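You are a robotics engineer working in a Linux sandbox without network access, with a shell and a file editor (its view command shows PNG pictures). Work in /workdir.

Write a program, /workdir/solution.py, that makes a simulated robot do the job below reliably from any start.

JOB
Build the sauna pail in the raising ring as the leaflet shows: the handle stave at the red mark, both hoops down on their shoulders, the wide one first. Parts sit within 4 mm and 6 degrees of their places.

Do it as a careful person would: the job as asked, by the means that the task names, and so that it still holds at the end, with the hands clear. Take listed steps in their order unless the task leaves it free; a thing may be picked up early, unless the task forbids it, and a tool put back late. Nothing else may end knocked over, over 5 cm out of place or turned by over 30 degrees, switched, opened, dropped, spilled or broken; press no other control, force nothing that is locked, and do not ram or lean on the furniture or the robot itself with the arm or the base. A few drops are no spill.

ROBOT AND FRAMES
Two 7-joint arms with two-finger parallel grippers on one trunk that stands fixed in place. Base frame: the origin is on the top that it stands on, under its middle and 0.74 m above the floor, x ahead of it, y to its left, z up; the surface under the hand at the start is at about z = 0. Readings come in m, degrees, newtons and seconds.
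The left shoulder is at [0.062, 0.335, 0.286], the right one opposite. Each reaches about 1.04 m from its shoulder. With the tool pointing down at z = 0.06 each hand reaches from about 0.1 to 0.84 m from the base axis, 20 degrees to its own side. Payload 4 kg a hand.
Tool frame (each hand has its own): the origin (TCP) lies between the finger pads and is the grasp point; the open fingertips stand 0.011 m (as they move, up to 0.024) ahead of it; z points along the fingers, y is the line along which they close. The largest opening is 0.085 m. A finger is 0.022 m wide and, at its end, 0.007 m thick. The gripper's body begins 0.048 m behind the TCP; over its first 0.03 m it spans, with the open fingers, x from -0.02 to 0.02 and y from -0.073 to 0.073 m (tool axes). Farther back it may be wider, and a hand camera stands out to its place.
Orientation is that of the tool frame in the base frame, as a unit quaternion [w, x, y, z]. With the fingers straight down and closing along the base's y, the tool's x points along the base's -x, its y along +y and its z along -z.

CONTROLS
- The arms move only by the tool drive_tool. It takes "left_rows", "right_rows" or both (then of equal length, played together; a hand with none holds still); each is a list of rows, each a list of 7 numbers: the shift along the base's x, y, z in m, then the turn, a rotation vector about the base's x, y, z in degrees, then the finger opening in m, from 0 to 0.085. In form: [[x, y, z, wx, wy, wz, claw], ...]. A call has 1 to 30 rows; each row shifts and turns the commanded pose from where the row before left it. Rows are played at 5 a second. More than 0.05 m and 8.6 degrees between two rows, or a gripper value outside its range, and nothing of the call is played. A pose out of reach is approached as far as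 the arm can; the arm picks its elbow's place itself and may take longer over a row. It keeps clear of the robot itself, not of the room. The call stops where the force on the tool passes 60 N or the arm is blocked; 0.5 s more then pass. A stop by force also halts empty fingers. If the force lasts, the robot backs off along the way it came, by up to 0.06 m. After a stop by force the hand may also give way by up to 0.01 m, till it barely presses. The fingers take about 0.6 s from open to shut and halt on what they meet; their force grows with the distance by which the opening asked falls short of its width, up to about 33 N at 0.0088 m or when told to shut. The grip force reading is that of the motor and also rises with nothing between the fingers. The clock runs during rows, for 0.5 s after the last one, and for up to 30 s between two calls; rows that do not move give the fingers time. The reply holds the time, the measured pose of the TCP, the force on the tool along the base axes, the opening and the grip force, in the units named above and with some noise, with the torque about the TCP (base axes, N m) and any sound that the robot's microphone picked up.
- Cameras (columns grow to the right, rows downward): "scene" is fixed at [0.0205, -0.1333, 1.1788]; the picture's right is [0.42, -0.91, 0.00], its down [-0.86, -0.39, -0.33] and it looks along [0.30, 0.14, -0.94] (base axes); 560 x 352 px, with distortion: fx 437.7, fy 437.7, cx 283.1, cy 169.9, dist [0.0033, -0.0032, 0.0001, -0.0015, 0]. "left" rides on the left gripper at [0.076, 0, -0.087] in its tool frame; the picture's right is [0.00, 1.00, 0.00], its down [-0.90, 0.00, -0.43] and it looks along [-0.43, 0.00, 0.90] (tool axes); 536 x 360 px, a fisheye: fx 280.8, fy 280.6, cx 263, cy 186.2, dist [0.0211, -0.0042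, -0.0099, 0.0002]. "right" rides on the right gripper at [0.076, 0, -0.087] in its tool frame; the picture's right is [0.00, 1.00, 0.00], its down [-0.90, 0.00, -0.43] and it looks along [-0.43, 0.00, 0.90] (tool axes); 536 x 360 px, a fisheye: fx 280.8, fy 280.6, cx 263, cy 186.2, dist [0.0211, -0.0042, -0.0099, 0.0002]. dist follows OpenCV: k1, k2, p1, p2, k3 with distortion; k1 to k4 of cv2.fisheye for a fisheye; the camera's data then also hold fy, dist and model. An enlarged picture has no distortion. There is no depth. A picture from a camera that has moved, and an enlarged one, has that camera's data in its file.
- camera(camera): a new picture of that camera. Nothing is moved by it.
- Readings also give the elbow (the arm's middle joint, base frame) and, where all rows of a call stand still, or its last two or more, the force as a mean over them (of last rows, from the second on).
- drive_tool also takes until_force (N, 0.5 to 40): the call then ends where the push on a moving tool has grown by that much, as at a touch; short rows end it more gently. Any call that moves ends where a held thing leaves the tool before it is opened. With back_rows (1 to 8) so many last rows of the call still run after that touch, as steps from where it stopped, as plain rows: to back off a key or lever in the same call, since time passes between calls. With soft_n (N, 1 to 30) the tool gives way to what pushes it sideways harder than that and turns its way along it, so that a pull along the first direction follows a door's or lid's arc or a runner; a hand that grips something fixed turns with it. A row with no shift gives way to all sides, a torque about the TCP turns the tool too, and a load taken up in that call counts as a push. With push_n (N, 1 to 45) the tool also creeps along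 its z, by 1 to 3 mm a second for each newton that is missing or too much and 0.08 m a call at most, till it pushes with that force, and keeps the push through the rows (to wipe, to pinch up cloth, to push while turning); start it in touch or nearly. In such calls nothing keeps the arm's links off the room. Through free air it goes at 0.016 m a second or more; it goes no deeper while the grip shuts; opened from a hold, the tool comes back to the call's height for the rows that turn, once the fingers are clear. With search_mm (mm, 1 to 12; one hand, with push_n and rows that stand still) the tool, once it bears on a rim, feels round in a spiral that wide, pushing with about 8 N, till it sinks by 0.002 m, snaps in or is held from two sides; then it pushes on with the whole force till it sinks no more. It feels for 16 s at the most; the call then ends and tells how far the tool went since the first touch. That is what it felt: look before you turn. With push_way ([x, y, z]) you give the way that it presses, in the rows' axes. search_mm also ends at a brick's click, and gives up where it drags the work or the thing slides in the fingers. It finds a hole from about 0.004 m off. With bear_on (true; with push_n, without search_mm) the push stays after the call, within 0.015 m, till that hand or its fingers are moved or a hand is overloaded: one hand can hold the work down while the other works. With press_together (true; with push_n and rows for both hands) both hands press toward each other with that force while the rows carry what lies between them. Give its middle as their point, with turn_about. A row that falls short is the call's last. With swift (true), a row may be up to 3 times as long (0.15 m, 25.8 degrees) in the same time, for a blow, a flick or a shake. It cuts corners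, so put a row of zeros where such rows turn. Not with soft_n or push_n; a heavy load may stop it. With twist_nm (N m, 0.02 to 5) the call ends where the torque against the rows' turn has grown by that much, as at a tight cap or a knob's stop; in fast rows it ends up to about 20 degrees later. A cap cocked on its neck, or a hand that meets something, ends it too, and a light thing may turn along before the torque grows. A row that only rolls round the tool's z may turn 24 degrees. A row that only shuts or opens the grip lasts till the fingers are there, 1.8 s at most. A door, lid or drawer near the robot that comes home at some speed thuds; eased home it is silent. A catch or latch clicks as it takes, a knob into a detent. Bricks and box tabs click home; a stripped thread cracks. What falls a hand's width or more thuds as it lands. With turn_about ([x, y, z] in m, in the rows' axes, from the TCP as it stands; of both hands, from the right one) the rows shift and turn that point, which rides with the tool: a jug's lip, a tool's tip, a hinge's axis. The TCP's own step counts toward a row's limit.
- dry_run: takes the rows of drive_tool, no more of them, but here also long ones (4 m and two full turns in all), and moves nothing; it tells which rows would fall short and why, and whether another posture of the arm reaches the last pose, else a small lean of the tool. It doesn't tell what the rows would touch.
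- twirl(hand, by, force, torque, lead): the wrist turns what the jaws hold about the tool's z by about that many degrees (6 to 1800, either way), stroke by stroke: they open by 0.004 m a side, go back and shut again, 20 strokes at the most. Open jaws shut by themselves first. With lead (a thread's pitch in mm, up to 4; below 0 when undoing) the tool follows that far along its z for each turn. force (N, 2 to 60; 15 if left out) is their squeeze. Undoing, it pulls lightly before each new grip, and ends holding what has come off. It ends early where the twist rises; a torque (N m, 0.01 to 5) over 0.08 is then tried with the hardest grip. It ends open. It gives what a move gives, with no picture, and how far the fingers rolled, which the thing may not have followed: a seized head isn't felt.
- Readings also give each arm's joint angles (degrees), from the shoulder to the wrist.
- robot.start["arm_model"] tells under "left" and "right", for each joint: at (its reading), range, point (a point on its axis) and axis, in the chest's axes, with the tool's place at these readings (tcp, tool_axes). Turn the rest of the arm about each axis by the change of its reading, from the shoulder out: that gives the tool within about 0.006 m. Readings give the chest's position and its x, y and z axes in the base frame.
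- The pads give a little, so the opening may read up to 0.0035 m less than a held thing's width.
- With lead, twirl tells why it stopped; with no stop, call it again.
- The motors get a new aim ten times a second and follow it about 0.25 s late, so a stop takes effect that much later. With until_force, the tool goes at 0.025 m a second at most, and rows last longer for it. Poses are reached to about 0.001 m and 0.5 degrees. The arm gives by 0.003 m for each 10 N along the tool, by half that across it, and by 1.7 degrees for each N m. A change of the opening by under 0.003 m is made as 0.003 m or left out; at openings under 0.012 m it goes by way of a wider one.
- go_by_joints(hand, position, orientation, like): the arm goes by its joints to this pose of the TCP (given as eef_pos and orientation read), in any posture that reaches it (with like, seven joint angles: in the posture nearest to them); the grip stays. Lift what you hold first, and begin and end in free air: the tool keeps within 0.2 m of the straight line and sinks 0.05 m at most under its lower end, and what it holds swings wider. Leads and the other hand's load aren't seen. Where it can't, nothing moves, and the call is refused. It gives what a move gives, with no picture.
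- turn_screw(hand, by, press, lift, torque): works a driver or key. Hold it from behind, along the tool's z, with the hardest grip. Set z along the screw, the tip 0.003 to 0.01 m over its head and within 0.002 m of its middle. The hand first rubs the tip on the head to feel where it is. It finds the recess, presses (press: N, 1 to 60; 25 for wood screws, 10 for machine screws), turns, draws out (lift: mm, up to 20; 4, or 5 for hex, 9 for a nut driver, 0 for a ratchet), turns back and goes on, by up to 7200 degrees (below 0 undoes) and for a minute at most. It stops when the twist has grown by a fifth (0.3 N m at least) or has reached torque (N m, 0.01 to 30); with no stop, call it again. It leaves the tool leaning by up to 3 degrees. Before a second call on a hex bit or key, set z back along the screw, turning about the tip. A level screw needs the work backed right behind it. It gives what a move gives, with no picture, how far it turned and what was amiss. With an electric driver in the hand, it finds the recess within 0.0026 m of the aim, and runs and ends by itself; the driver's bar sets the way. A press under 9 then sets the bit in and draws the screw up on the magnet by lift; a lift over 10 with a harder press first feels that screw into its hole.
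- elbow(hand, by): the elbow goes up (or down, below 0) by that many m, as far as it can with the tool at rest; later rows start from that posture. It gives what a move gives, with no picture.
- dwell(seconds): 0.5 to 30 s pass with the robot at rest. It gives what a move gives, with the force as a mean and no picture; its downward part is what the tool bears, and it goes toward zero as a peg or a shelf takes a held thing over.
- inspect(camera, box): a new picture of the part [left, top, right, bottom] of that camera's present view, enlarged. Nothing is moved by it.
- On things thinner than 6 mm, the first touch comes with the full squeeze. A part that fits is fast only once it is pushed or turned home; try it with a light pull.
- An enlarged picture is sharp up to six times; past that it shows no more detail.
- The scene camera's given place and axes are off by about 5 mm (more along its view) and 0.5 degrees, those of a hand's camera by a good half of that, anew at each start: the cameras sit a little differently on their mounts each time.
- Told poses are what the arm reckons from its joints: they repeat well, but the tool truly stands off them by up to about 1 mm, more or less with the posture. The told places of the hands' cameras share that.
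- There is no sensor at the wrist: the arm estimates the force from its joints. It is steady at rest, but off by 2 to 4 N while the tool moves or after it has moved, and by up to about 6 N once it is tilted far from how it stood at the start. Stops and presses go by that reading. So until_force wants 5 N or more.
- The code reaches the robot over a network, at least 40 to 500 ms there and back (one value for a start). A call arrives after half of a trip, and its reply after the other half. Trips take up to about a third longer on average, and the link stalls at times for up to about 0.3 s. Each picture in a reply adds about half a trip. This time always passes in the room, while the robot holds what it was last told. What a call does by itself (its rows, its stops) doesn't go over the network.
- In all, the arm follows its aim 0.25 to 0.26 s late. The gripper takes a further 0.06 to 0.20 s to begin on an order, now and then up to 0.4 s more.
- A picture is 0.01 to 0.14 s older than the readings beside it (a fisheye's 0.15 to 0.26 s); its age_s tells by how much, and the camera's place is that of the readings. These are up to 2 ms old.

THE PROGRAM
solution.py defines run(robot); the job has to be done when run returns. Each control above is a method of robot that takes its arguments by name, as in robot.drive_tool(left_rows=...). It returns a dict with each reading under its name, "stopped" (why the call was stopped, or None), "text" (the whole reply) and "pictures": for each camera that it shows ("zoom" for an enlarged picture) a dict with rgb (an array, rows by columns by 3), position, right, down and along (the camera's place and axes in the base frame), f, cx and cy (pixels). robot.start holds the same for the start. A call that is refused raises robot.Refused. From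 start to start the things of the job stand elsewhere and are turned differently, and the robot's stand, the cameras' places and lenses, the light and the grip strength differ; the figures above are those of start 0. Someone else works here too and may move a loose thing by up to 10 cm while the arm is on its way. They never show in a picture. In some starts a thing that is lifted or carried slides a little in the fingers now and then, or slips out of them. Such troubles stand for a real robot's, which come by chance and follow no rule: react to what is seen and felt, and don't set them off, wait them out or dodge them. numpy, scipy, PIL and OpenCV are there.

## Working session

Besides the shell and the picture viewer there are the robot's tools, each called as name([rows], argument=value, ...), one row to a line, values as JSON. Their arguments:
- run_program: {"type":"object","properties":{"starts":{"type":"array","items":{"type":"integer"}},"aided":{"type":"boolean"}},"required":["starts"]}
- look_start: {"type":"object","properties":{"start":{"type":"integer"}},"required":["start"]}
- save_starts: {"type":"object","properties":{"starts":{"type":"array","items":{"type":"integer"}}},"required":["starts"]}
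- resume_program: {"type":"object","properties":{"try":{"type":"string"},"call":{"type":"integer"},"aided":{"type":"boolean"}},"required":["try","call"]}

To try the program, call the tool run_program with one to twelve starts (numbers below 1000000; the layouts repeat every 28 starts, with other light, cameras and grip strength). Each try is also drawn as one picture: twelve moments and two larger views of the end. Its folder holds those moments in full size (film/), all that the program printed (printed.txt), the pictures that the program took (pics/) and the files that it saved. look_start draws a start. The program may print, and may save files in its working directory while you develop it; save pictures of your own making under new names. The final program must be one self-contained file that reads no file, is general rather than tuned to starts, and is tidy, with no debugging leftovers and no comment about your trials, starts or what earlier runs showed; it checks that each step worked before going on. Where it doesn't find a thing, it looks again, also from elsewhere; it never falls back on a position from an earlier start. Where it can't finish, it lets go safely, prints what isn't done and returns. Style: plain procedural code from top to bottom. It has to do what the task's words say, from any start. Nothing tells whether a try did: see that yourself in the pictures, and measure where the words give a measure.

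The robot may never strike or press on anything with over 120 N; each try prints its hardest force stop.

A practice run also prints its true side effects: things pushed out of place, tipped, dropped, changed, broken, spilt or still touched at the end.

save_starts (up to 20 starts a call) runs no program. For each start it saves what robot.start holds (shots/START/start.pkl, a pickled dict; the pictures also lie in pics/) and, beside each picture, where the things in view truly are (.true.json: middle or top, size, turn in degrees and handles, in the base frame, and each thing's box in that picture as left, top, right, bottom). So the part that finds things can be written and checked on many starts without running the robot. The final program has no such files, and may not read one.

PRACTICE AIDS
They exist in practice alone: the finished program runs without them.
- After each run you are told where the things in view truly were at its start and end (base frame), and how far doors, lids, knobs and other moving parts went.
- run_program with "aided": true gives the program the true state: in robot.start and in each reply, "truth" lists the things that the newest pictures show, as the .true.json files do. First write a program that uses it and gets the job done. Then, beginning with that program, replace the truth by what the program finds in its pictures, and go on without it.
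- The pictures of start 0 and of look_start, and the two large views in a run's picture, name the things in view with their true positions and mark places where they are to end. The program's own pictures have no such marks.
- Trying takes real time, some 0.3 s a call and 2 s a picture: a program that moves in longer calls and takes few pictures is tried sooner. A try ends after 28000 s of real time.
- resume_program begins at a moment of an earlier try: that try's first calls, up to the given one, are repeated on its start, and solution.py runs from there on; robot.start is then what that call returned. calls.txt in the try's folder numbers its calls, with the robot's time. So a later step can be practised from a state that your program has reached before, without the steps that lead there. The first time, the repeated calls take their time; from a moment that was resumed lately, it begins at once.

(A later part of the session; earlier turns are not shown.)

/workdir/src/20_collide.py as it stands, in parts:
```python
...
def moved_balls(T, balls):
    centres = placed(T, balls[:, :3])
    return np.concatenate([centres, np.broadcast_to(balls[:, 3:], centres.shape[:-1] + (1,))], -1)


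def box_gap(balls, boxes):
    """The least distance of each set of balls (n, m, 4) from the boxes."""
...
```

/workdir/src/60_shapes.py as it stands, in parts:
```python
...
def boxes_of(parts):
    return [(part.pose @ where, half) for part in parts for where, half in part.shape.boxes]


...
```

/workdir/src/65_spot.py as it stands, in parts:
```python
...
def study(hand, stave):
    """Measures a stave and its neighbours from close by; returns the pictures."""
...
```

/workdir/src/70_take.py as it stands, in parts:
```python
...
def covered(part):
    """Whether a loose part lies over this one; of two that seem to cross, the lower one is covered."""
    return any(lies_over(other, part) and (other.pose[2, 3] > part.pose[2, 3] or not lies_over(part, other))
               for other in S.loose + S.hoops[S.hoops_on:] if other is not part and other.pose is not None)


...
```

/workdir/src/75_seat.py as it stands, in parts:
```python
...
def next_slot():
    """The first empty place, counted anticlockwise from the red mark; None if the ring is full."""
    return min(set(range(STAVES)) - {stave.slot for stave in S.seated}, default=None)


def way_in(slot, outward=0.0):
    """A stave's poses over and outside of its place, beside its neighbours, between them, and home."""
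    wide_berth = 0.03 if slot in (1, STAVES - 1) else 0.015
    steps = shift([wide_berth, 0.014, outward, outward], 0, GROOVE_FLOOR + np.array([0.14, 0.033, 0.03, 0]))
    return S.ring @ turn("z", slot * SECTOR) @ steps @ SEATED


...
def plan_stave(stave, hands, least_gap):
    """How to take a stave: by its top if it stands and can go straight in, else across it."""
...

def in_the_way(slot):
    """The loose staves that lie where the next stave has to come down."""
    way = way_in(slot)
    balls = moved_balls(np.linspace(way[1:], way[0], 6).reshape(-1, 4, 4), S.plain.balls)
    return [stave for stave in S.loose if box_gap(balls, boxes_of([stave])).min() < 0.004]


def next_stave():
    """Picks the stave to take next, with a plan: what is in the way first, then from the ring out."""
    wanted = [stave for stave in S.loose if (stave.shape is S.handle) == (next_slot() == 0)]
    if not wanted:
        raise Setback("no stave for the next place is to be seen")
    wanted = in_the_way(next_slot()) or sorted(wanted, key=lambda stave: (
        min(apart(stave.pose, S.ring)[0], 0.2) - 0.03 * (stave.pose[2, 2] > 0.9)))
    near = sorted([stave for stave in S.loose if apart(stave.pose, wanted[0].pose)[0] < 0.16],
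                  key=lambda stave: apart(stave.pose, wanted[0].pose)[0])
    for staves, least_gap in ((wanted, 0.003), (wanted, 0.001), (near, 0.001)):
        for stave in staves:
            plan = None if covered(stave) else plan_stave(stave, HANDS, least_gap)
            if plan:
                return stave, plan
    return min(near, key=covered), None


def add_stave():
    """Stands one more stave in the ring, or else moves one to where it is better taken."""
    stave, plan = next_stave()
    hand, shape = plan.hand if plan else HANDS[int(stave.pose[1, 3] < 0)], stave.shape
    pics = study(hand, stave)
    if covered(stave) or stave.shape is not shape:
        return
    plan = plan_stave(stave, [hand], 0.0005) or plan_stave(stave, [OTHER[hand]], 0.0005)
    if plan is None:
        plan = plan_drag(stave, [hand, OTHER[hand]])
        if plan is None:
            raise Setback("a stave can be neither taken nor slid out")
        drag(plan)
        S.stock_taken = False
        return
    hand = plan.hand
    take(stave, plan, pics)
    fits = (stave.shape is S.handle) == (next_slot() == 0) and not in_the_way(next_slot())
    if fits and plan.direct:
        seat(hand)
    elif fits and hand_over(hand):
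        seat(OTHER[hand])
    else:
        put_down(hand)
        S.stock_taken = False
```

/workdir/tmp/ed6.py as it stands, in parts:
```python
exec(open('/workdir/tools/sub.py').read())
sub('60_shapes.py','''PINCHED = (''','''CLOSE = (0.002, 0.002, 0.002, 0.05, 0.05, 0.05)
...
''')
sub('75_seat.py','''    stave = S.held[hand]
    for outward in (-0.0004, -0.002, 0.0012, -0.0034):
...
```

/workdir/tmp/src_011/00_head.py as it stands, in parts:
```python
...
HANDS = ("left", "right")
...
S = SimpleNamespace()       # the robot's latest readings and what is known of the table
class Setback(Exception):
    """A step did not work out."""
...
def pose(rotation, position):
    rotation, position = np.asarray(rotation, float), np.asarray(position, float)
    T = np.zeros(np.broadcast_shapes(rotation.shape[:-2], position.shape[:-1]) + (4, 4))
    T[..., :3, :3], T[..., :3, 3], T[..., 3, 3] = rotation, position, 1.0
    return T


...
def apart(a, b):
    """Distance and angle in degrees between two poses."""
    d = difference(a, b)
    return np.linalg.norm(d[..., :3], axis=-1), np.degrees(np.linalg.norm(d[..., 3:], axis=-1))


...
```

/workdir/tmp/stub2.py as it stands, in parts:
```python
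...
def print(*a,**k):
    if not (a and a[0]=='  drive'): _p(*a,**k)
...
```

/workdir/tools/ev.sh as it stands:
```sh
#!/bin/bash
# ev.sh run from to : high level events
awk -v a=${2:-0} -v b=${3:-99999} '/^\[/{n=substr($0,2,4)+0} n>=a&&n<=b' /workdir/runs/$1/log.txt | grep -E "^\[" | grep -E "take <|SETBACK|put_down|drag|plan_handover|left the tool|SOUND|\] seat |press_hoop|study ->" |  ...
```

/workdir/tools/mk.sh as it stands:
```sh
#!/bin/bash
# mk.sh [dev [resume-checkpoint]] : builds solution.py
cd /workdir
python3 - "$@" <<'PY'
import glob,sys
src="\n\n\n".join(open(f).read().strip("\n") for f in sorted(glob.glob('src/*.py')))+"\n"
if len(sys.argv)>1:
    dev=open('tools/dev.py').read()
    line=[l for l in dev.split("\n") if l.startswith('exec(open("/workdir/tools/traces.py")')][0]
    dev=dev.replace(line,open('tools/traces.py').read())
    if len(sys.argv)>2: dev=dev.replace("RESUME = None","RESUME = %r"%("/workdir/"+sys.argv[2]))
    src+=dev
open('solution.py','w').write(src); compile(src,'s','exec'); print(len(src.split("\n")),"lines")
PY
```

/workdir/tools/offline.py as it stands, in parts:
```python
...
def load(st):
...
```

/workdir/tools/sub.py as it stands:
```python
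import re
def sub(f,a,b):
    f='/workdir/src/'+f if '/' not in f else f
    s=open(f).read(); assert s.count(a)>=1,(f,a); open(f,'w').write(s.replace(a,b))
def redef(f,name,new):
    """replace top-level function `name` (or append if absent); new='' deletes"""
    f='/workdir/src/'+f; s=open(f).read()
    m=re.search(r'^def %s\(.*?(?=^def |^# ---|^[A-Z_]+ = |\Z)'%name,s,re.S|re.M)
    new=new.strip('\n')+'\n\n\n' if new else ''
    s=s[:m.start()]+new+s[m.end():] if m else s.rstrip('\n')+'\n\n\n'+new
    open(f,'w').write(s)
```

```bash
cd /workdir && tools/ev.sh 012_start41 500 9999; grep "check_grip ->\|band score\|find_on_pail ->\|stands [0-9]" runs/012_start41/log.txt | cut -c1-170; awk '/^\[/{n=substr($0,2,4)+0} n<=572' runs/011_start60/log.txt | grep -c REFUSED; grep -n "1569.8\|1569\." runs/011_start60/calls.txt; tools/mk.sh dev runs/011_start60/ck_572.pkl
```

```text
[ 507 1606.2] study -> <stave [0.208 0.317 0.007] z-0.02> 0.82 truth pail stave [ 0. 0. -1.] tilt 87 (mine 91) (2.4s)
[ 507 1606.2] drag ns
[ 558 1800.4] study -> <stave [0.331 0.332 0.007] z-0.02> 0.85 truth pail stave [-0. 1. -1.] tilt 87 (mine 91) (2.4s)
[ 558 1800.4] take <stave [0.331 0.332 0.007] z-0.02> <plan left open 0.059 cost 0.2 > 
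[ 565 1832.5] plan_handover -> True (0.4s)
[ 576 1857.2] seat right
[ 595 1913.2] study -> <stave [ 0.147 -0.252 0.008] z-0.03> 0.58 truth pail stave [ 1. -0. -1.] tilt 95 (mine 92) (2.4s)
[ 595 1913.2] take <stave [ 0.147 -0.252 0.008] z-0.03> <plan right open 0.053 cost 4.6 > 
[ 603 1941.8] plan_handover -> True (0.3s)
[ 613 1965.3] seat left
[ 644 2050.5] take <part [0.374 0.536 0.011] z1.00> <plan left open 0.026 cost -1.3 > 
[ 691 2184.9] take <part [ 0.379 -0.11 0.006] z1.00> <plan right open 0.026 cost 0.4 > 
[ 524 1665.2]     stands 0 0.50
[ 524 1665.2]     stands 1 0.63
[ 524 1665.2]     stands 2 0.74
[ 524 1665.2]     stands 3 0.68
[ 524 1665.2]     stands 4 0.63
[ 524 1665.2]     stands 5 0.59
[ 524 1665.2]     stands 6 0.49
[ 524 1665.2]     stands 7 0.58
[ 524 1665.2]     stands 8 0.60
[ 524 1665.2]     stands 9 0.15
[ 531 1683.2]     stands 9 0.14
[ 537 1706.4]     stands 9 0.19
[ 571 1844.1]   check_grip -> 1.0 mm 2.3 deg truth pail stave [ 1.  1. -0.] tilt 47 (mine 50) (0.1s)
[ 582 1882.3]   check_grip -> 1.2 mm 1.1 deg truth pail stave [1. 0. 1.] tilt 0 (mine 4) (0.1s)
[ 590 1899.3]     stands 9 0.64
[ 608 1952.4]   check_grip -> 1.0 mm 0.9 deg truth pail stave [ 1.  1. -0.] tilt 68 (mine 65) (0.1s)
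[ 622 1990.3]   check_grip -> 1.3 mm 0.4 deg truth pail stave [-1. -1.  1.] tilt 0 (mine 4) (0.8s)
[ 630 2009.0]     stands 10 0.56
[ 638 2033.7]     stands 0 0.55
[ 638 2033.7]     stands 1 0.70
[ 638 2033.7]     stands 2 0.75
[ 638 2033.7]     stands 3 0.72
[ 638 2033.7]     stands 4 0.67
[ 638 2033.7]     stands 5 0.59
[ 638 2033.7]     stands 6 0.54
[ 638 2033.7]     stands 7 0.58
[ 638 2033.7]     stands 8 0.57
[ 638 2033.7]     stands 9 0.59
[ 638 2033.7]     stands 10 0.54
[ 656 2083.7]   check_grip -> 3.0 mm 6.2 deg truth wide hoop [ 0. -1.  1.] tilt 1 (mine 0) (2.0s)
[ 667 2118.1]   check_grip -> 0.6 mm 2.2 deg truth wide hoop [ 0. -1.  1.] tilt 7 (mine 6) (0.1s)
[ 687 2173.3]   band score 0.66
[ 687 2173.3] find_on_pail -> z 0.0515 tilt 0 [('wide hoop', [0.219, 0.191, 0.053], 0), ('narrow hoop', [0.38, -0.11, 0.007], 0)] (0.3s)
[ 702 2220.2]   check_grip -> 2.7 mm 6.3 deg truth narrow hoop [1. 1. 0.] tilt 1 (mine 1) (0.1s)
[ 708 2243.6]   check_grip -> 3.6 mm 2.2 deg truth narrow hoop [0. 1. 0.] tilt 7 (mine 8) (0.1s)
[ 728 2295.6]   band score 0.80
[ 728 2295.6] find_on_pail -> z 0.1030 tilt 1 [('wide hoop', [0.219, 0.191, 0.053], 0), ('narrow hoop', [0.22, 0.19, 0.103], 0)] (0.2s)
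21
550:550 1569.8 s go_by_joints
2257 lines
```

```bash
cd /workdir && python3 - <<'E'
import pickle
C=pickle.load(open('runs/012_start41/calls.pkl','rb'))
for k in (0,3,6,22):
    rep=C[k][2]
    if not isinstance(rep,str): print(k,C[k][0],rep.get('clock'),[(t['centre'],t.get('tilt')) for t in rep.get('truth') or [] if 'stave' in t['name'] and t['centre'][2]<0.05])
E
grep "take <\|\] seat " runs/011_start41/log.txt | tail -2 | cut -c1-150; sed -n '548,552p' runs/011_start60/calls.txt
```

```text
0 resume 1584.1 [([0.208, 0.317, 0.006], 87), ([0.148, -0.252, 0.007], 95)]
3 go_by_joints 1595.4 [([0.208, 0.317, 0.006], 87), ([0.148, -0.252, 0.007], 95)]
6 inspect None [([0.208, 0.317, 0.006], 87), ([0.148, -0.252, 0.007], 95)]
22 go_by_joints 1665.2 [([0.331, 0.333, 0.006], 87), ([0.148, -0.252, 0.007], 95)]
[ 467 1501.0] take <stave [ 0.149 -0.251  0.007] z-0.02> <plan left open 0.059 cost 4.6 > [pic,pic]
[ 488 1555.8] seat right
548 1563.9 s go_by_joints
549 1564.3 s inspect
550 1569.8 s go_by_joints
551 1570.2 s inspect
552 1592.8 s go_by_joints
```

resume_program(try="011_start60", call=550, aided=true)

```text
start 60: the program ran to its end; ended at 3304 s after 435 calls; force stops 0; side effects: stave is still touched; picture: runs/013_start60/film.png
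truly, at the start (base frame, m): handle stave middle [0.316, 0.587, 0.005], turned 40.0 degrees; pail stave middle [0.272, 0.483, 0.007], turned 58.0 degrees; pail stave middle [0.352, 0.425, 0.042], turned 0.0 degrees; pail stave middle [0.251, 0.378, 0.007], turned 78.0 degrees; pail stave middle [0.335, 0.358, 0.066], turned 90.0 degrees; pail stave middle [0.301, 0.281, 0.017], turned -103.0 degrees; pail stave middle [0.225, -0.02, 0.007], turned 179.0 degrees; pail stave middle [0.335, -0.101, 0.066], turned -90.0 degrees; pail stave middle [0.335, -0.147, 0.066], turned -90.0 degrees; pail stave middle [0.128, -0.179, 0.007], turned 77.0 degrees; pail stave middle [0.342, -0.313, 0.007], turned -81.0 degrees; wide hoop middle [0.481, 0.44, 0.011], turned -90.0 degrees; narrow hoop middle [0.53, -0.24, 0.007], turned -114.0 degrees; leaflet middle [0.602, 0.126, 0.133], turned -82.0 degrees
truly, at the end (base frame, m): handle stave middle [0.383, 0.14, 0.106], turned 0.0 degrees; pail stave middle [0.351, 0.08, 0.07], turned -63.0 degrees; pail stave middle [0.429, -0.024, 0.019], turned -174.0 degrees; pail stave middle [0.257, 0.115, 0.07], turned -159.0 degrees; pail stave middle [0.312, 0.207, 0.07], turned 97.0 degrees; pail stave middle [0.242, 0.164, 0.104], turned 164.0 degrees; pail stave middle [0.159, 0.017, 0.019], turned 94.0 degrees; pail stave middle [0.277, 0.192, 0.07], turned 129.0 degrees; pail stave middle [0.349, 0.201, 0.07], turned 65.0 degrees; pail stave middle [0.377, 0.177, 0.07], turned 32.0 degrees; pail stave middle [0.311, 0.129, 0.04], turned -123.0 degrees; wide hoop middle [0.159, -0.139, 0.011], turned 149.0 degrees; narrow hoop middle [0.53, -0.24, 0.007], turned -114.0 degrees; leaflet middle [0.641, 0.13, 0.133], turned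 -81.0 degrees
Setback: a stave does not stand in its place
Setback: the left hand met something on its way: stopped in row 6 (left hand): the force on the tool changed by as much as was asked; the commanded pose now lies on the row's line, as far along as the tool got
seated 7 hoops 0 setbacks 1 clock 3303.6 calls 1007
```

```bash
cd /workdir && grep -E "CHECKPOINT|SETBACK|take <|put_down|study ->|find_askew ->|drag|hand_over|\] seat |survey ->|^      <|take_hoop|stands ->.*False" runs/013_start60/log.txt | sed -E 's/\[pic,pic\]//; s/ +/ /g' | cut -c1-150 | head -120
```

```text
[ 572 1573.0] CHECKPOINT seated 11 hoops 0
[ 578 1591.5] stands -> False truth pail stave [ -2. 25. -33.] tilt 14 (mine 4) (0.1s)
[ 578 1591.5] stands -> False truth pail stave [ 6. -11. 2.] tilt 14 (mine 4) (0.1s)
[ 578 1591.5] stands -> False truth pail stave [2. 4. 1.] tilt 4 (mine 4) (0.1s)
[ 578 1591.5] stands -> False truth pail stave [0. 6. 1.] tilt 5 (mine 4) (0.1s)
[ 578 1591.5] stands -> False truth pail stave [-4. 6. 2.] tilt 6 (mine 4) (0.1s)
[ 578 1591.5] stands -> False truth pail stave [ 29. -19. 2.] tilt 8 (mine 4) (0.1s)
[ 578 1591.5] stands -> False truth pail stave [-5. -3. 2.] tilt 8 (mine 4) (0.1s)
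[ 578 1591.5] stands -> False truth pail stave [-6. -5. 3.] tilt 8 (mine 4) (0.1s)
[ 578 1591.5] stands -> False truth pail stave [ 1. -12. 6.] tilt 18 (mine 4) (0.1s)
[ 584 1608.7] stands -> False truth pail stave [ -2. 25. -33.] tilt 14 (mine 4) (0.1s)
[ 584 1608.7] stands -> False truth pail stave [ 6. -11. 2.] tilt 14 (mine 4) (0.1s)
[ 584 1608.7] stands -> False truth pail stave [2. 4. 1.] tilt 4 (mine 4) (0.1s)
[ 584 1608.7] stands -> False truth pail stave [0. 6. 1.] tilt 5 (mine 4) (0.1s)
[ 584 1608.7] stands -> False truth pail stave [-4. 6. 2.] tilt 6 (mine 4) (0.1s)
[ 584 1608.7] stands -> False truth pail stave [ 29. -19. 2.] tilt 8 (mine 4) (0.1s)
[ 584 1608.7] stands -> False truth pail stave [-5. -3. 2.] tilt 8 (mine 4) (0.1s)
[ 584 1608.7] stands -> False truth pail stave [-6. -5. 3.] tilt 8 (mine 4) (0.1s)
[ 584 1608.7] stands -> False truth pail stave [ 1. -12. 6.] tilt 18 (mine 4) (0.1s)
[ 590 1637.0] stands -> False truth pail stave [ -2. 25. -33.] tilt 14 (mine 4) (0.1s)
[ 590 1637.0] stands -> False truth pail stave [ 6. -11. 2.] tilt 14 (mine 4) (0.0s)
[ 590 1637.0] stands -> False truth pail stave [2. 4. 1.] tilt 4 (mine 4) (0.1s)
[ 590 1637.0] stands -> False truth pail stave [0. 6. 1.] tilt 5 (mine 4) (0.1s)
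[ 590 1637.0] stands -> False truth pail stave [-4. 6. 2.] tilt 6 (mine 4) (0.1s)
[ 590 1637.0] stands -> False truth pail stave [ 29. -19. 2.] tilt 8 (mine 4) (0.1s)
[ 590 1637.0] stands -> False truth pail stave [-5. -3. 2.] tilt 8 (mine 4) (0.1s)
[ 590 1637.0] stands -> False truth pail stave [-6. -5. 3.] tilt 8 (mine 4) (0.1s)
[ 590 1637.0] stands -> False truth pail stave [ 1. -12. 6.] tilt 18 (mine 4) (0.1s)
[ 590 1637.0] find_askew -> False 0.21 truth pail stave [ 5. 24. -33.] tilt 14 (mine 10) (4.3s)
[ 590 1637.0] find_askew -> True 0.56 truth pail stave [-0. 0. 0.] tilt 14 (mine 15) (3.4s)
[ 590 1637.0] find_askew -> True 0.53 truth pail stave [-0. 1. 0.] tilt 4 (mine 5) (3.6s)
[ 590 1637.0] find_askew -> True 0.59 truth pail stave [ 0. -1. 0.] tilt 5 (mine 5) (3.5s)
[ 590 1637.0] find_askew -> True 0.59 truth pail stave [ 0. -0. -0.] tilt 6 (mine 6) (3.6s)
[ 590 1637.0] find_askew -> False 0.23 truth pail stave [ 25. -16. -5.] tilt 8 (mine 14) (3.9s)
[ 590 1637.0] find_askew -> True 0.48 truth pail stave [ 0. -0. 1.] tilt 8 (mine 6) (3.8s)
[ 590 1637.0] find_askew -> True 0.49 truth pail stave [-0. 0. 1.] tilt 8 (mine 8) (3.8s)
[ 590 1637.0] find_askew -> True 0.49 truth pail stave [0. 0. 1.] tilt 18 (mine 17) (3.7s)
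[ 596 1687.6] stands -> False truth pail stave [ -2. 25. -33.] tilt 14 (mine 4) (0.1s)
[ 596 1687.6] stands -> False truth pail stave [ 6. -11. 2.] tilt 14 (mine 4) (0.1s)
[ 596 1687.6] stands -> False truth pail stave [2. 4. 1.] tilt 4 (mine 4) (0.1s)
[ 596 1687.6] stands -> False truth pail stave [0. 6. 1.] tilt 5 (mine 4) (0.1s)
[ 596 1687.6] stands -> False truth pail stave [-4. 6. 2.] tilt 6 (mine 4) (0.1s)
[ 596 1687.6] stands -> False truth pail stave [ 29. -19. 2.] tilt 8 (mine 4) (0.1s)
[ 596 1687.6] stands -> False truth pail stave [-5. -3. 2.] tilt 8 (mine 4) (0.1s)
[ 596 1687.6] stands -> False truth pail stave [-6. -5. 3.] tilt 8 (mine 4) (0.1s)
[ 596 1687.6] stands -> False truth pail stave [ 1. -12. 6.] tilt 18 (mine 4) (0.1s)
[ 602 1704.9] stands -> False truth pail stave [ -2. 25. -33.] tilt 14 (mine 4) (0.1s)
[ 602 1704.9] stands -> False truth pail stave [ 6. -11. 2.] tilt 14 (mine 4) (0.1s)
[ 602 1704.9] stands -> False truth pail stave [2. 4. 1.] tilt 4 (mine 4) (0.1s)
[ 602 1704.9] stands -> False truth pail stave [0. 6. 1.] tilt 5 (mine 4) (0.1s)
[ 602 1704.9] stands -> False truth pail stave [-4. 6. 2.] tilt 6 (mine 4) (0.1s)
[ 602 1704.9] stands -> False truth pail stave [ 29. -19. 2.] tilt 8 (mine 4) (0.1s)
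[ 602 1704.9] stands -> False truth pail stave [-5. -3. 2.] tilt 8 (mine 4) (0.1s)
[ 602 1704.9] stands -> False truth pail stave [-6. -5. 3.] tilt 8 (mine 4) (0.1s)
[ 602 1704.9] stands -> False truth pail stave [ 1. -12. 6.] tilt 18 (mine 4) (0.1s)
[ 608 1733.4] stands -> False truth pail stave [ -2. 25. -33.] tilt 14 (mine 4) (0.1s)
[ 608 1733.4] stands -> False truth pail stave [ 6. -11. 2.] tilt 14 (mine 4) (0.1s)
[ 608 1733.4] stands -> False truth pail stave [2. 4. 1.] tilt 4 (mine 4) (0.1s)
[ 608 1733.4] stands -> False truth pail stave [0. 6. 1.] tilt 5 (mine 4) (0.1s)
[ 608 1733.4] stands -> False truth pail stave [-4. 6. 2.] tilt 6 (mine 4) (0.1s)
[ 608 1733.4] stands -> False truth pail stave [ 29. -19. 2.] tilt 8 (mine 4) (0.1s)
[ 608 1733.4] stands -> False truth pail stave [-5. -3. 2.] tilt 8 (mine 4) (0.1s)
[ 608 1733.4] stands -> False truth pail stave [-6. -5. 3.] tilt 8 (mine 4) (0.1s)
[ 608 1733.4] stands -> False truth pail stave [ 1. -12. 6.] tilt 18 (mine 4) (0.1s)
[ 608 1733.4] find_askew -> False 0.19 truth pail stave [ 9. 2. -41.] tilt 14 (mine 20) (4.3s)
[ 608 1733.4] find_askew -> True 0.48 truth pail stave [0. 0. 0.] tilt 14 (mine 15) (3.6s)
[ 608 1733.4] find_askew -> True 0.51 truth pail stave [-0. 1. 1.] tilt 4 (mine 5) (3.9s)
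[ 608 1733.4] find_askew -> True 0.54 truth pail stave [ 0. -0. 0.] tilt 5 (mine 6) (3.8s)
[ 608 1733.4] find_askew -> True 0.55 truth pail stave [0. 0. 0.] tilt 6 (mine 6) (4.0s)
[ 608 1733.4] find_askew -> False 0.26 truth pail stave [-20. 32. -2.] tilt 6 (mine 7) (4.1s)
[ 608 1733.4] find_askew -> True 0.46 truth pail stave [ 0. -0. 0.] tilt 8 (mine 7) (4.2s)
[ 608 1733.4] find_askew -> True 0.46 truth pail stave [-0. -0. -1.] tilt 8 (mine 9) (3.9s)
[ 608 1733.4] find_askew -> True 0.56 truth pail stave [0. 0. 1.] tilt 18 (mine 17) (3.9s)
[ 622 1804.2] survey -> 
 <handle [ 0.459 -0.024 0.007] z-0.02> 0.67 truth handle stave [-0. -0. 1.] tilt 87 (mine 91)
 <stave [0.309 0.128 0.041] z-0.02> 0.69 truth pail stave [0. 0. 2.] tilt 87 (mine 91)
 <stave [0.377 0.092 0.075] z0.96> 0.56 truth pail stave [0. 0. 1.] tilt 18 (mine 17)
 <stave [0.252 0.128 0.072] z0.99> 0.55 truth pail stave [0. 0. 0.] tilt 6 (mine 6)
 <stave [0.256 0.165 0.071] z1.00> 0.54 truth pail stave [ 0. -0. 0.] tilt 5 (mine 6)
 <stave [0.278 0.194 0.07 ] z1.00> 0.51 truth pail stave [-0. 1. 1.] tilt 4 (mine 5)
 <stave [0.382 0.165 0.072] z0.97> 0.48 truth pail stave [0. 0. 0.] tilt 14 (mine 15)
 <stave [0.305 0.071 0.072] z0.99> 0.46 truth pail stave [ 0. -0. 0.] tilt 8 (mine 7)
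 <stave [0.342 0.075 0.074] z0.99> 0.46 truth pail stave [-0. -0. -1.] tilt 8 (mine 9)
 <part [0.473 0.098 0.027] z0.98> 0.00 truth wide hoop [ 0. -1. 1.] tilt 13 (mine 12)
 <part [ 0.53 -0.24 0.008] z1.00> 0.00 truth narrow hoop [ 0. 0. -1.] tilt 0 (mine 1)
 <part [ 0.335 0.431 -0. ] z1.00> 0.00 truth pail stave [ -22. -223. 70.] tilt 3 (mine 0)
 <part [ 0.337 -0.15 -0. ] z1.00> 0.00 truth handle stave [ 87. 134. 7.] tilt 87 (mine 0) (28.0s)
[ 622 1804.2] take_hoop <part [0.473 0.098 0.027] z0.98>
[ 627 1845.8] take <part [0.473 0.098 0.028] z0.98> <plan left open 0.026 cost 0.6 > 
[ 638 1876.3] put_down left
[ 650 1917.7] stands -> False truth pail stave [ -2. 25. -33.] tilt 14 (mine 4) (0.1s)
[ 650 1917.7] stands -> False truth pail stave [ 6. -11. 2.] tilt 14 (mine 4) (0.1s)
[ 650 1917.7] stands -> False truth pail stave [0. 6. 1.] tilt 5 (mine 4) (0.1s)
[ 650 1917.7] stands -> False truth pail stave [-4. 6. 2.] tilt 6 (mine 4) (0.1s)
[ 650 1917.7] stands -> False truth pail stave [ 29. -19. 2.] tilt 7 (mine 4) (0.1s)
[ 650 1917.7] stands -> False truth pail stave [-5. -3. 2.] tilt 7 (mine 4) (0.1s)
[ 650 1917.7] stands -> False truth pail stave [-5. -5. 3.] tilt 8 (mine 4) (0.1s)
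[ 650 1917.7] stands -> False truth pail stave [ 1. -12. 6.] tilt 18 (mine 4) (0.1s)
[ 656 1935.0] stands -> False truth pail stave [ -2. 25. -33.] tilt 14 (mine 4) (0.1s)
[ 656 1935.0] stands -> False truth pail stave [ 6. -11. 2.] tilt 14 (mine 4) (0.1s)
[ 656 1935.0] stands -> False truth pail stave [0. 6. 1.] tilt 5 (mine 4) (0.1s)
[ 656 1935.0] stands -> False truth pail stave [-4. 6. 2.] tilt 6 (mine 4) (0.1s)
[ 656 1935.0] stands -> False truth pail stave [ 29. -19. 2.] tilt 7 (mine 4) (0.1s)
[ 656 1935.0] stands -> False truth pail stave [-5. -3. 2.] tilt 7 (mine 4) (0.1s)
[ 656 1935.0] stands -> False truth pail stave [-5. -5. 3.] tilt 8 (mine 4) (0.1s)
[ 656 1935.0] stands -> False truth pail stave [ 1. -12. 6.] tilt 18 (mine 4) (0.1s)
[ 662 1963.3] stands -> False truth pail stave [ -2. 25. -33.] tilt 14 (mine 4) (0.1s)
[ 662 1963.3] stands -> False truth pail stave [ 6. -11. 2.] tilt 14 (mine 4) (0.0s)
[ 662 1963.3] stands -> False truth pail stave [0. 6. 1.] tilt 5 (mine 4) (0.1s)
[ 662 1963.3] stands -> False truth pail stave [-4. 6. 2.] tilt 6 (mine 4) (0.1s)
[ 662 1963.3] stands -> False truth pail stave [ 29. -19. 2.] tilt 7 (mine 4) (0.1s)
[ 662 1963.3] stands -> False truth pail stave [-5. -3. 2.] tilt 7 (mine 4) (0.1s)
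[ 662 1963.3] stands -> False truth pail stave [-5. -5. 3.] tilt 8 (mine 4) (0.1s)
[ 662 1963.3] stands -> False truth pail stave [ 1. -12. 6.] tilt 18 (mine 4) (0.1s)
[ 662 1963.3] find_askew -> False 0.21 truth pail stave [ 8. 15. -43.] tilt 14 (mine 12) (4.4s)
[ 662 1963.3] find_askew -> True 0.55 truth pail stave [0. 0. 1.] tilt 14 (mine 15) (3.6s)
[ 662 1963.3] find_askew -> True 0.59 truth pail stave [ 0. -1. 0.] tilt 5 (mine 5) (3.8s)
[ 662 1963.3] find_askew -> True 0.57 truth pail stave [ 0. -0. -0.] tilt 6 (mine 6) (3.8s)
[ 662 1963.3] find_askew -> False 0.25 truth pail stave [ 24. -17. -7.] tilt 7 (mine 14) (3.9s)
[ 662 1963.3] find_askew -> True 0.45 truth pail stave [-0. -0. 2.] tilt 7 (mine 6) (3.7s)
```

View /workdir/runs/013_start60/film.png

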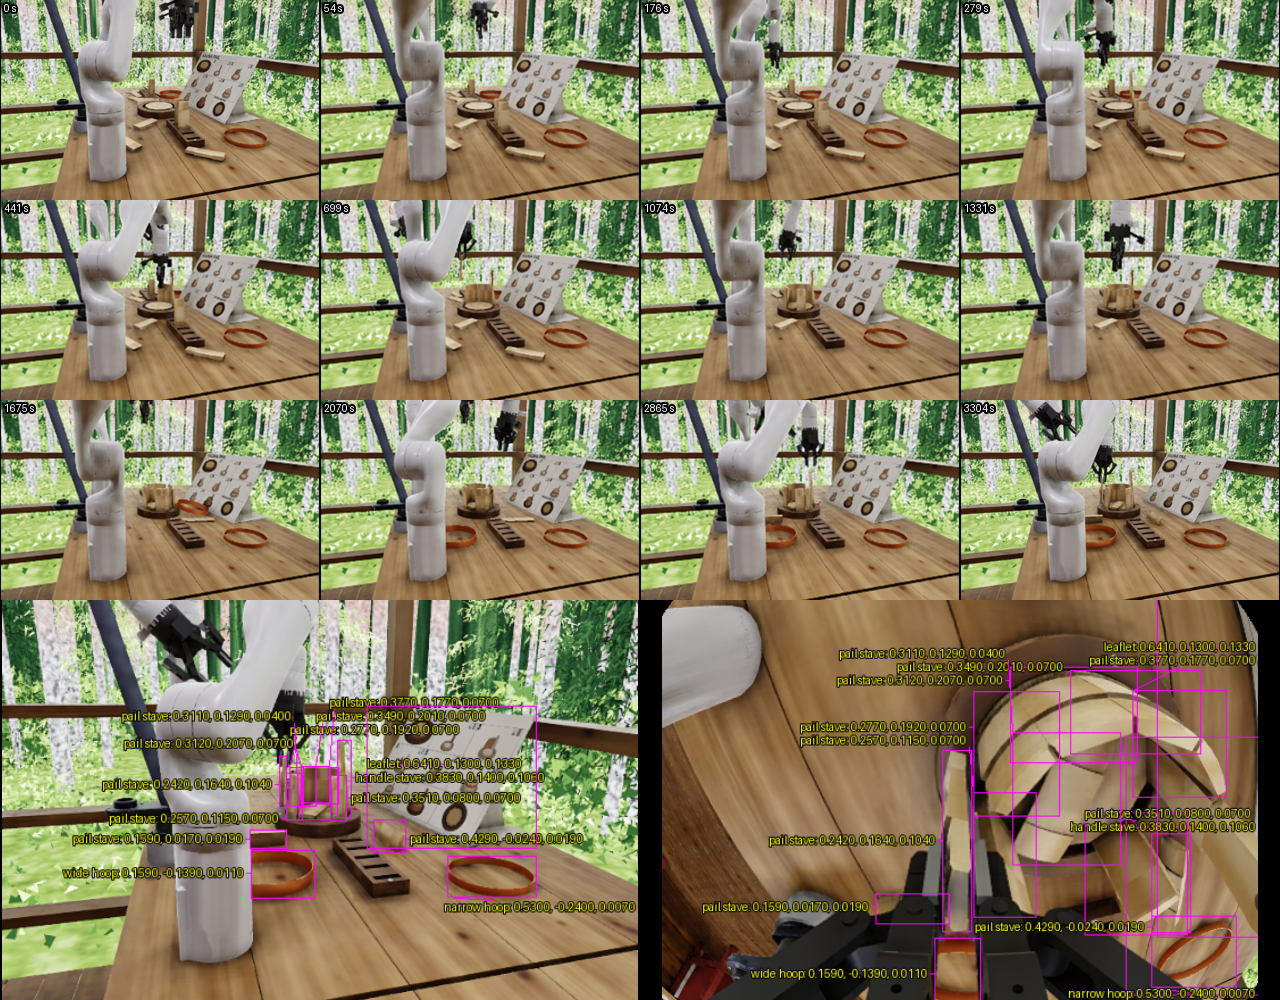

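```bash
cd /workdir && awk '/^\[/{n=substr($0,2,4)+0} n>660' runs/013_start60/log.txt | grep -E "CHECKPOINT|SETBACK|take <|put_down|drag|hand_over|\] seat |take_hoop" | sed -E 's/\[pic,pic\]//; s/ +/ /g' | cut -c1-120; python3 - <<'E'
import pickle
for r in ('011_start60','013_start60'):
  C=pickle.load(open(f'runs/{r}/calls.pkl','rb')); last=None
  for k,c in enumerate(C):
    if isinstance(c[2],str): continue
    for t in c[2].get('truth') or []:
        if t['name']=='leaflet' and t['centre']!=last: last=t['centre']; print(r,k,c[0],c[2].get('clock'),last)
E
```

```text
[ 676 2036.9] CHECKPOINT seated 3 hoops 0
[ 680 2078.2] take <stave [0.38 0.164 0.07 ] z0.97> <plan right open 0.035 cost 15.9 > 
[ 688 2111.4] put_down right
[ 727 2273.1] CHECKPOINT seated 2 hoops 0
[ 732 2326.6] take <stave [0.376 0.092 0.076] z0.96> <plan left open 0.026 cost 1.9 direct> 
[ 737 2344.1] !!SETBACK in take the left hand met something on its way: stopped in row 6 (left hand): the force on the t
[ 770 2481.6] CHECKPOINT seated 4 hoops 0
[ 775 2527.7] take <stave [0.377 0.094 0.079] z0.97> <plan left open 0.031 cost 1.7 > 
[ 783 2559.9] put_down left
[ 821 2731.8] CHECKPOINT seated 4 hoops 0
[ 826 2773.9] take <handle [ 0.459 -0.024 0.007] z-0.01> <plan left open 0.056 cost 0.9 > 
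[ 833 2799.9] hand_over left
[ 844 2822.3] seat right
[ 860 2866.2] CHECKPOINT seated 5 hoops 0
[ 866 2880.7] CHECKPOINT seated 5 hoops 0
[ 870 2895.9] take <stave [0.307 0.075 0.071] z1.00> <plan left open 0.026 cost 2.2 direct> 
[ 877 2918.9] seat left
[ 892 2950.2] CHECKPOINT seated 6 hoops 0
[ 899 2981.9] take <stave [0.251 0.161 0.069] z0.99> <plan left open 0.047 cost 16.4 > 
[ 906 3002.1] put_down left
[ 948 3159.4] CHECKPOINT seated 7 hoops 0
[ 953 3202.7] take <stave [0.438 0.254 0.007] z-0.02> <plan left open 0.060 cost -0.2 > 
[ 960 3230.1] hand_over left
[ 971 3253.6] seat right
011_start60 0 start 0.0 [0.602, 0.126, 0.133]
013_start60 2 go_by_joints 1582.8 [0.641, 0.13, 0.133]
```

```bash
cd /workdir && python3 - <<'E'
import pickle,glob
for r in sorted(glob.glob('runs/011*'))+['runs/012_start41','runs/013_start60']:
  C=pickle.load(open(f'{r}/calls.pkl','rb')); out=[]; n=0
  for k,c in enumerate(C):
    if isinstance(c[2],str): continue
    for t in c[2].get('truth') or []:
        if t['name']=='leaflet':
            n+=1; lastk=k
            if not out or t['centre']!=out[-1][1]: out.append((k,t['centre']))
  print(r,n,n and lastk,out[:4])
E
ls runs/013_start60/film | head -20; ls runs/011_start60/film | head -20
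```

```text
runs/011_start29 546 995 [(0, [0.525, 0.194, 0.133])]
runs/011_start30 411 511 [(0, [0.602, 0.128, 0.133])]
runs/011_start31 391 585 [(0, [0.649, -0.06, 0.133])]
runs/011_start33 490 651 [(0, [0.599, -0.11, 0.133])]
runs/011_start35 408 700 [(0, [0.642, -0.057, 0.133])]
runs/011_start36 462 655 [(0, [0.599, -0.01, 0.133])]
runs/011_start37 470 579 [(0, [0.566, -0.044, 0.133])]
runs/011_start39 366 494 [(0, [0.623, -0.057, 0.133])]
runs/011_start41 541 825 [(0, [0.549, 0.19, 0.133])]
runs/011_start56 367 496 [(0, [0.649, -0.06, 0.133])]
runs/011_start60 526 973 [(0, [0.602, 0.126, 0.133])]
runs/011_start66 397 632 [(0, [0.638, 0.032, 0.133])]
runs/012_start41 183 230 [(0, [0.549, 0.19, 0.133])]
runs/013_start60 271 435 [(2, [0.641, 0.13, 0.133])]
00_0s.png
01_54s.png
02_176s.png
03_279s.png
04_441s.png
05_699s.png
06_1074s.png
07_1331s.png
08_1675s.png
09_2070s.png
10_2865s.png
11_3304s.png
00_0s.png
01_54s.png
02_176s.png
03_280s.png
04_437s.png
05_699s.png
06_1073s.png
07_1328s.png
08_1640s.png
09_2031s.png
10_2828s.png
11_3302s.png
```

```bash
cd /workdir && python3 - <<'E'
import cv2,numpy as np
fs=['013_start60/film/00_0s.png','013_start60/film/07_1331s.png','013_start60/film/08_1675s.png','011_start60/film/08_1640s.png']
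ims=[cv2.imread('runs/'+f) for f in fs]; print(ims[0].shape)
h,w=ims[0].shape[:2]
ims=[cv2.resize(i[int(h*.15):int(h*.75),int(w*.35):int(w*.95)],(560,350)) for i in ims]
cv2.imwrite('tmp/a.png',np.vstack([np.hstack(ims[:2]),np.hstack(ims[2:])]))
E
cat runs/013_start60/printed.txt | head -5
```

```text
(400, 640, 3)
Setback: a stave does not stand in its place
Setback: the left hand met something on its way: stopped in row 6 (left hand): the force on the tool changed by as much as was asked; the commanded pose now lies on the row's line, as far along as the tool got
seated 7 hoops 0 setbacks 1 clock 3303.6 calls 1007
```

View /workdir/tmp/a.png

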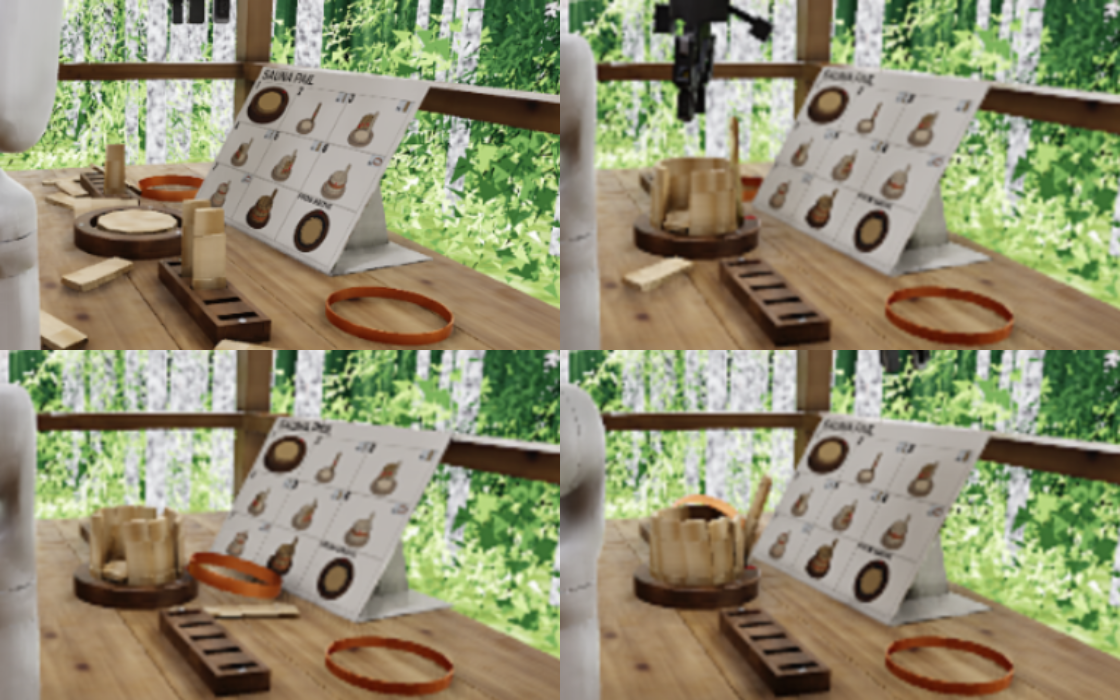

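```bash
cd /workdir && export OMP_NUM_THREADS=1; python3 - <<'E'
exec(open('tools/sub.py').read())
redef('75_seat.py','in_the_way','''
def in_pail(stave):
    return np.linalg.norm(stave.pose[:2, 3] - S.ring[:2, 3]) < 0.045


def in_the_way(slot):
    """The loose staves that lie in the pail or where the next stave has to come down."""
    way = way_in(slot)
    balls = moved_balls(np.linspace(way[1:], way[0], 6).reshape(-1, 4, 4), S.plain.balls)
    return [stave for stave in S.loose if in_pail(stave) or box_gap(balls, boxes_of([stave])).min() < 0.004]
''')
redef('75_seat.py','next_stave','''
def next_stave():
    """Picks the stave to take next, with a plan: what is in the way first, then from the ring out.

    If none of them can be taken, a neighbour has to make room, or the pail's wall has to be opened."""
    wanted = [stave for stave in S.loose if (stave.shape is S.handle) == (next_slot() == 0)]
    wanted = in_the_way(next_slot()) or sorted(wanted, key=lambda stave: (
        min(apart(stave.pose, S.ring)[0], 0.2) - 0.03 * (stave.pose[2, 2] > 0.9)))
    if not wanted:
        raise Setback("no stave for the next place is to be seen")
    near = sorted([stave for stave in S.loose if apart(stave.pose, wanted[0].pose)[0] < 0.16],
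                  key=lambda stave: apart(stave.pose, wanted[0].pose)[0])
    if S.seated and any(map(in_pail, wanted)):
        near = [stave for stave in near if apart(stave.pose, S.ring)[0] < 0.12] + S.seated[::-1]
    for staves, least_gap in ((wanted, 0.003), (wanted, 0.001), (near, 0.001)):
        for stave in staves:
            plan = None if covered(stave) else plan_stave(stave, HANDS, least_gap)
            if plan:
                return stave, plan
    return min(near, key=covered), None
''')
sub('75_seat.py','''    pics = study(hand, stave)
    if covered''','''    S.seated = [other for other in S.seated if other is not stave]
    pics = study(hand, stave)
    if covered''')
E
grep -n "S.seated" src/75_seat.py | head -20; tools/mk.sh dev
```

```text
5:    return min(set(range(STAVES)) - {stave.slot for stave in S.seated}, default=None)
184:    S.seated.append(seated_stave(slot))
185:    if not stands(S.seated[-1], [snap(side, way[3, :3, 3], 0.12) for side in HANDS]):
191:    others = [other for other in S.seated if other is not stave]
232:    begun = doubtful = S.seated = [seated_stave(slot) for slot in range(S.begun)]
239:    S.seated = [stave for stave in begun if all(stave is not one for one in doubtful)]
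265:    if S.seated and any(map(in_pail, wanted)):
266:        near = [stave for stave in near if apart(stave.pose, S.ring)[0] < 0.12] + S.seated[::-1]
279:    S.seated = [other for other in S.seated if other is not stave]
2266 lines
```

```bash
cd /workdir && sed -i 's/^CLOCK = .*/CLOCK = 4500/' tools/traces.py && sed -i 's/^traced("stands".*/traced("stands", lambda r, s, *a: "%s %s" % (r, true_off(s.pose, s.shape)), True)/' tools/traces.py && tools/mk.sh dev && rm -rf tmp/src_014 && cp -r src tmp/src_014 && timeout 500 python3 tmp/stub2.py 011_start30 40 2>&1 | tail -3
```

```text
2266 lines
stave 10 3.7s
stave 11 3.9s
11 2 0 59.26818251609802
```

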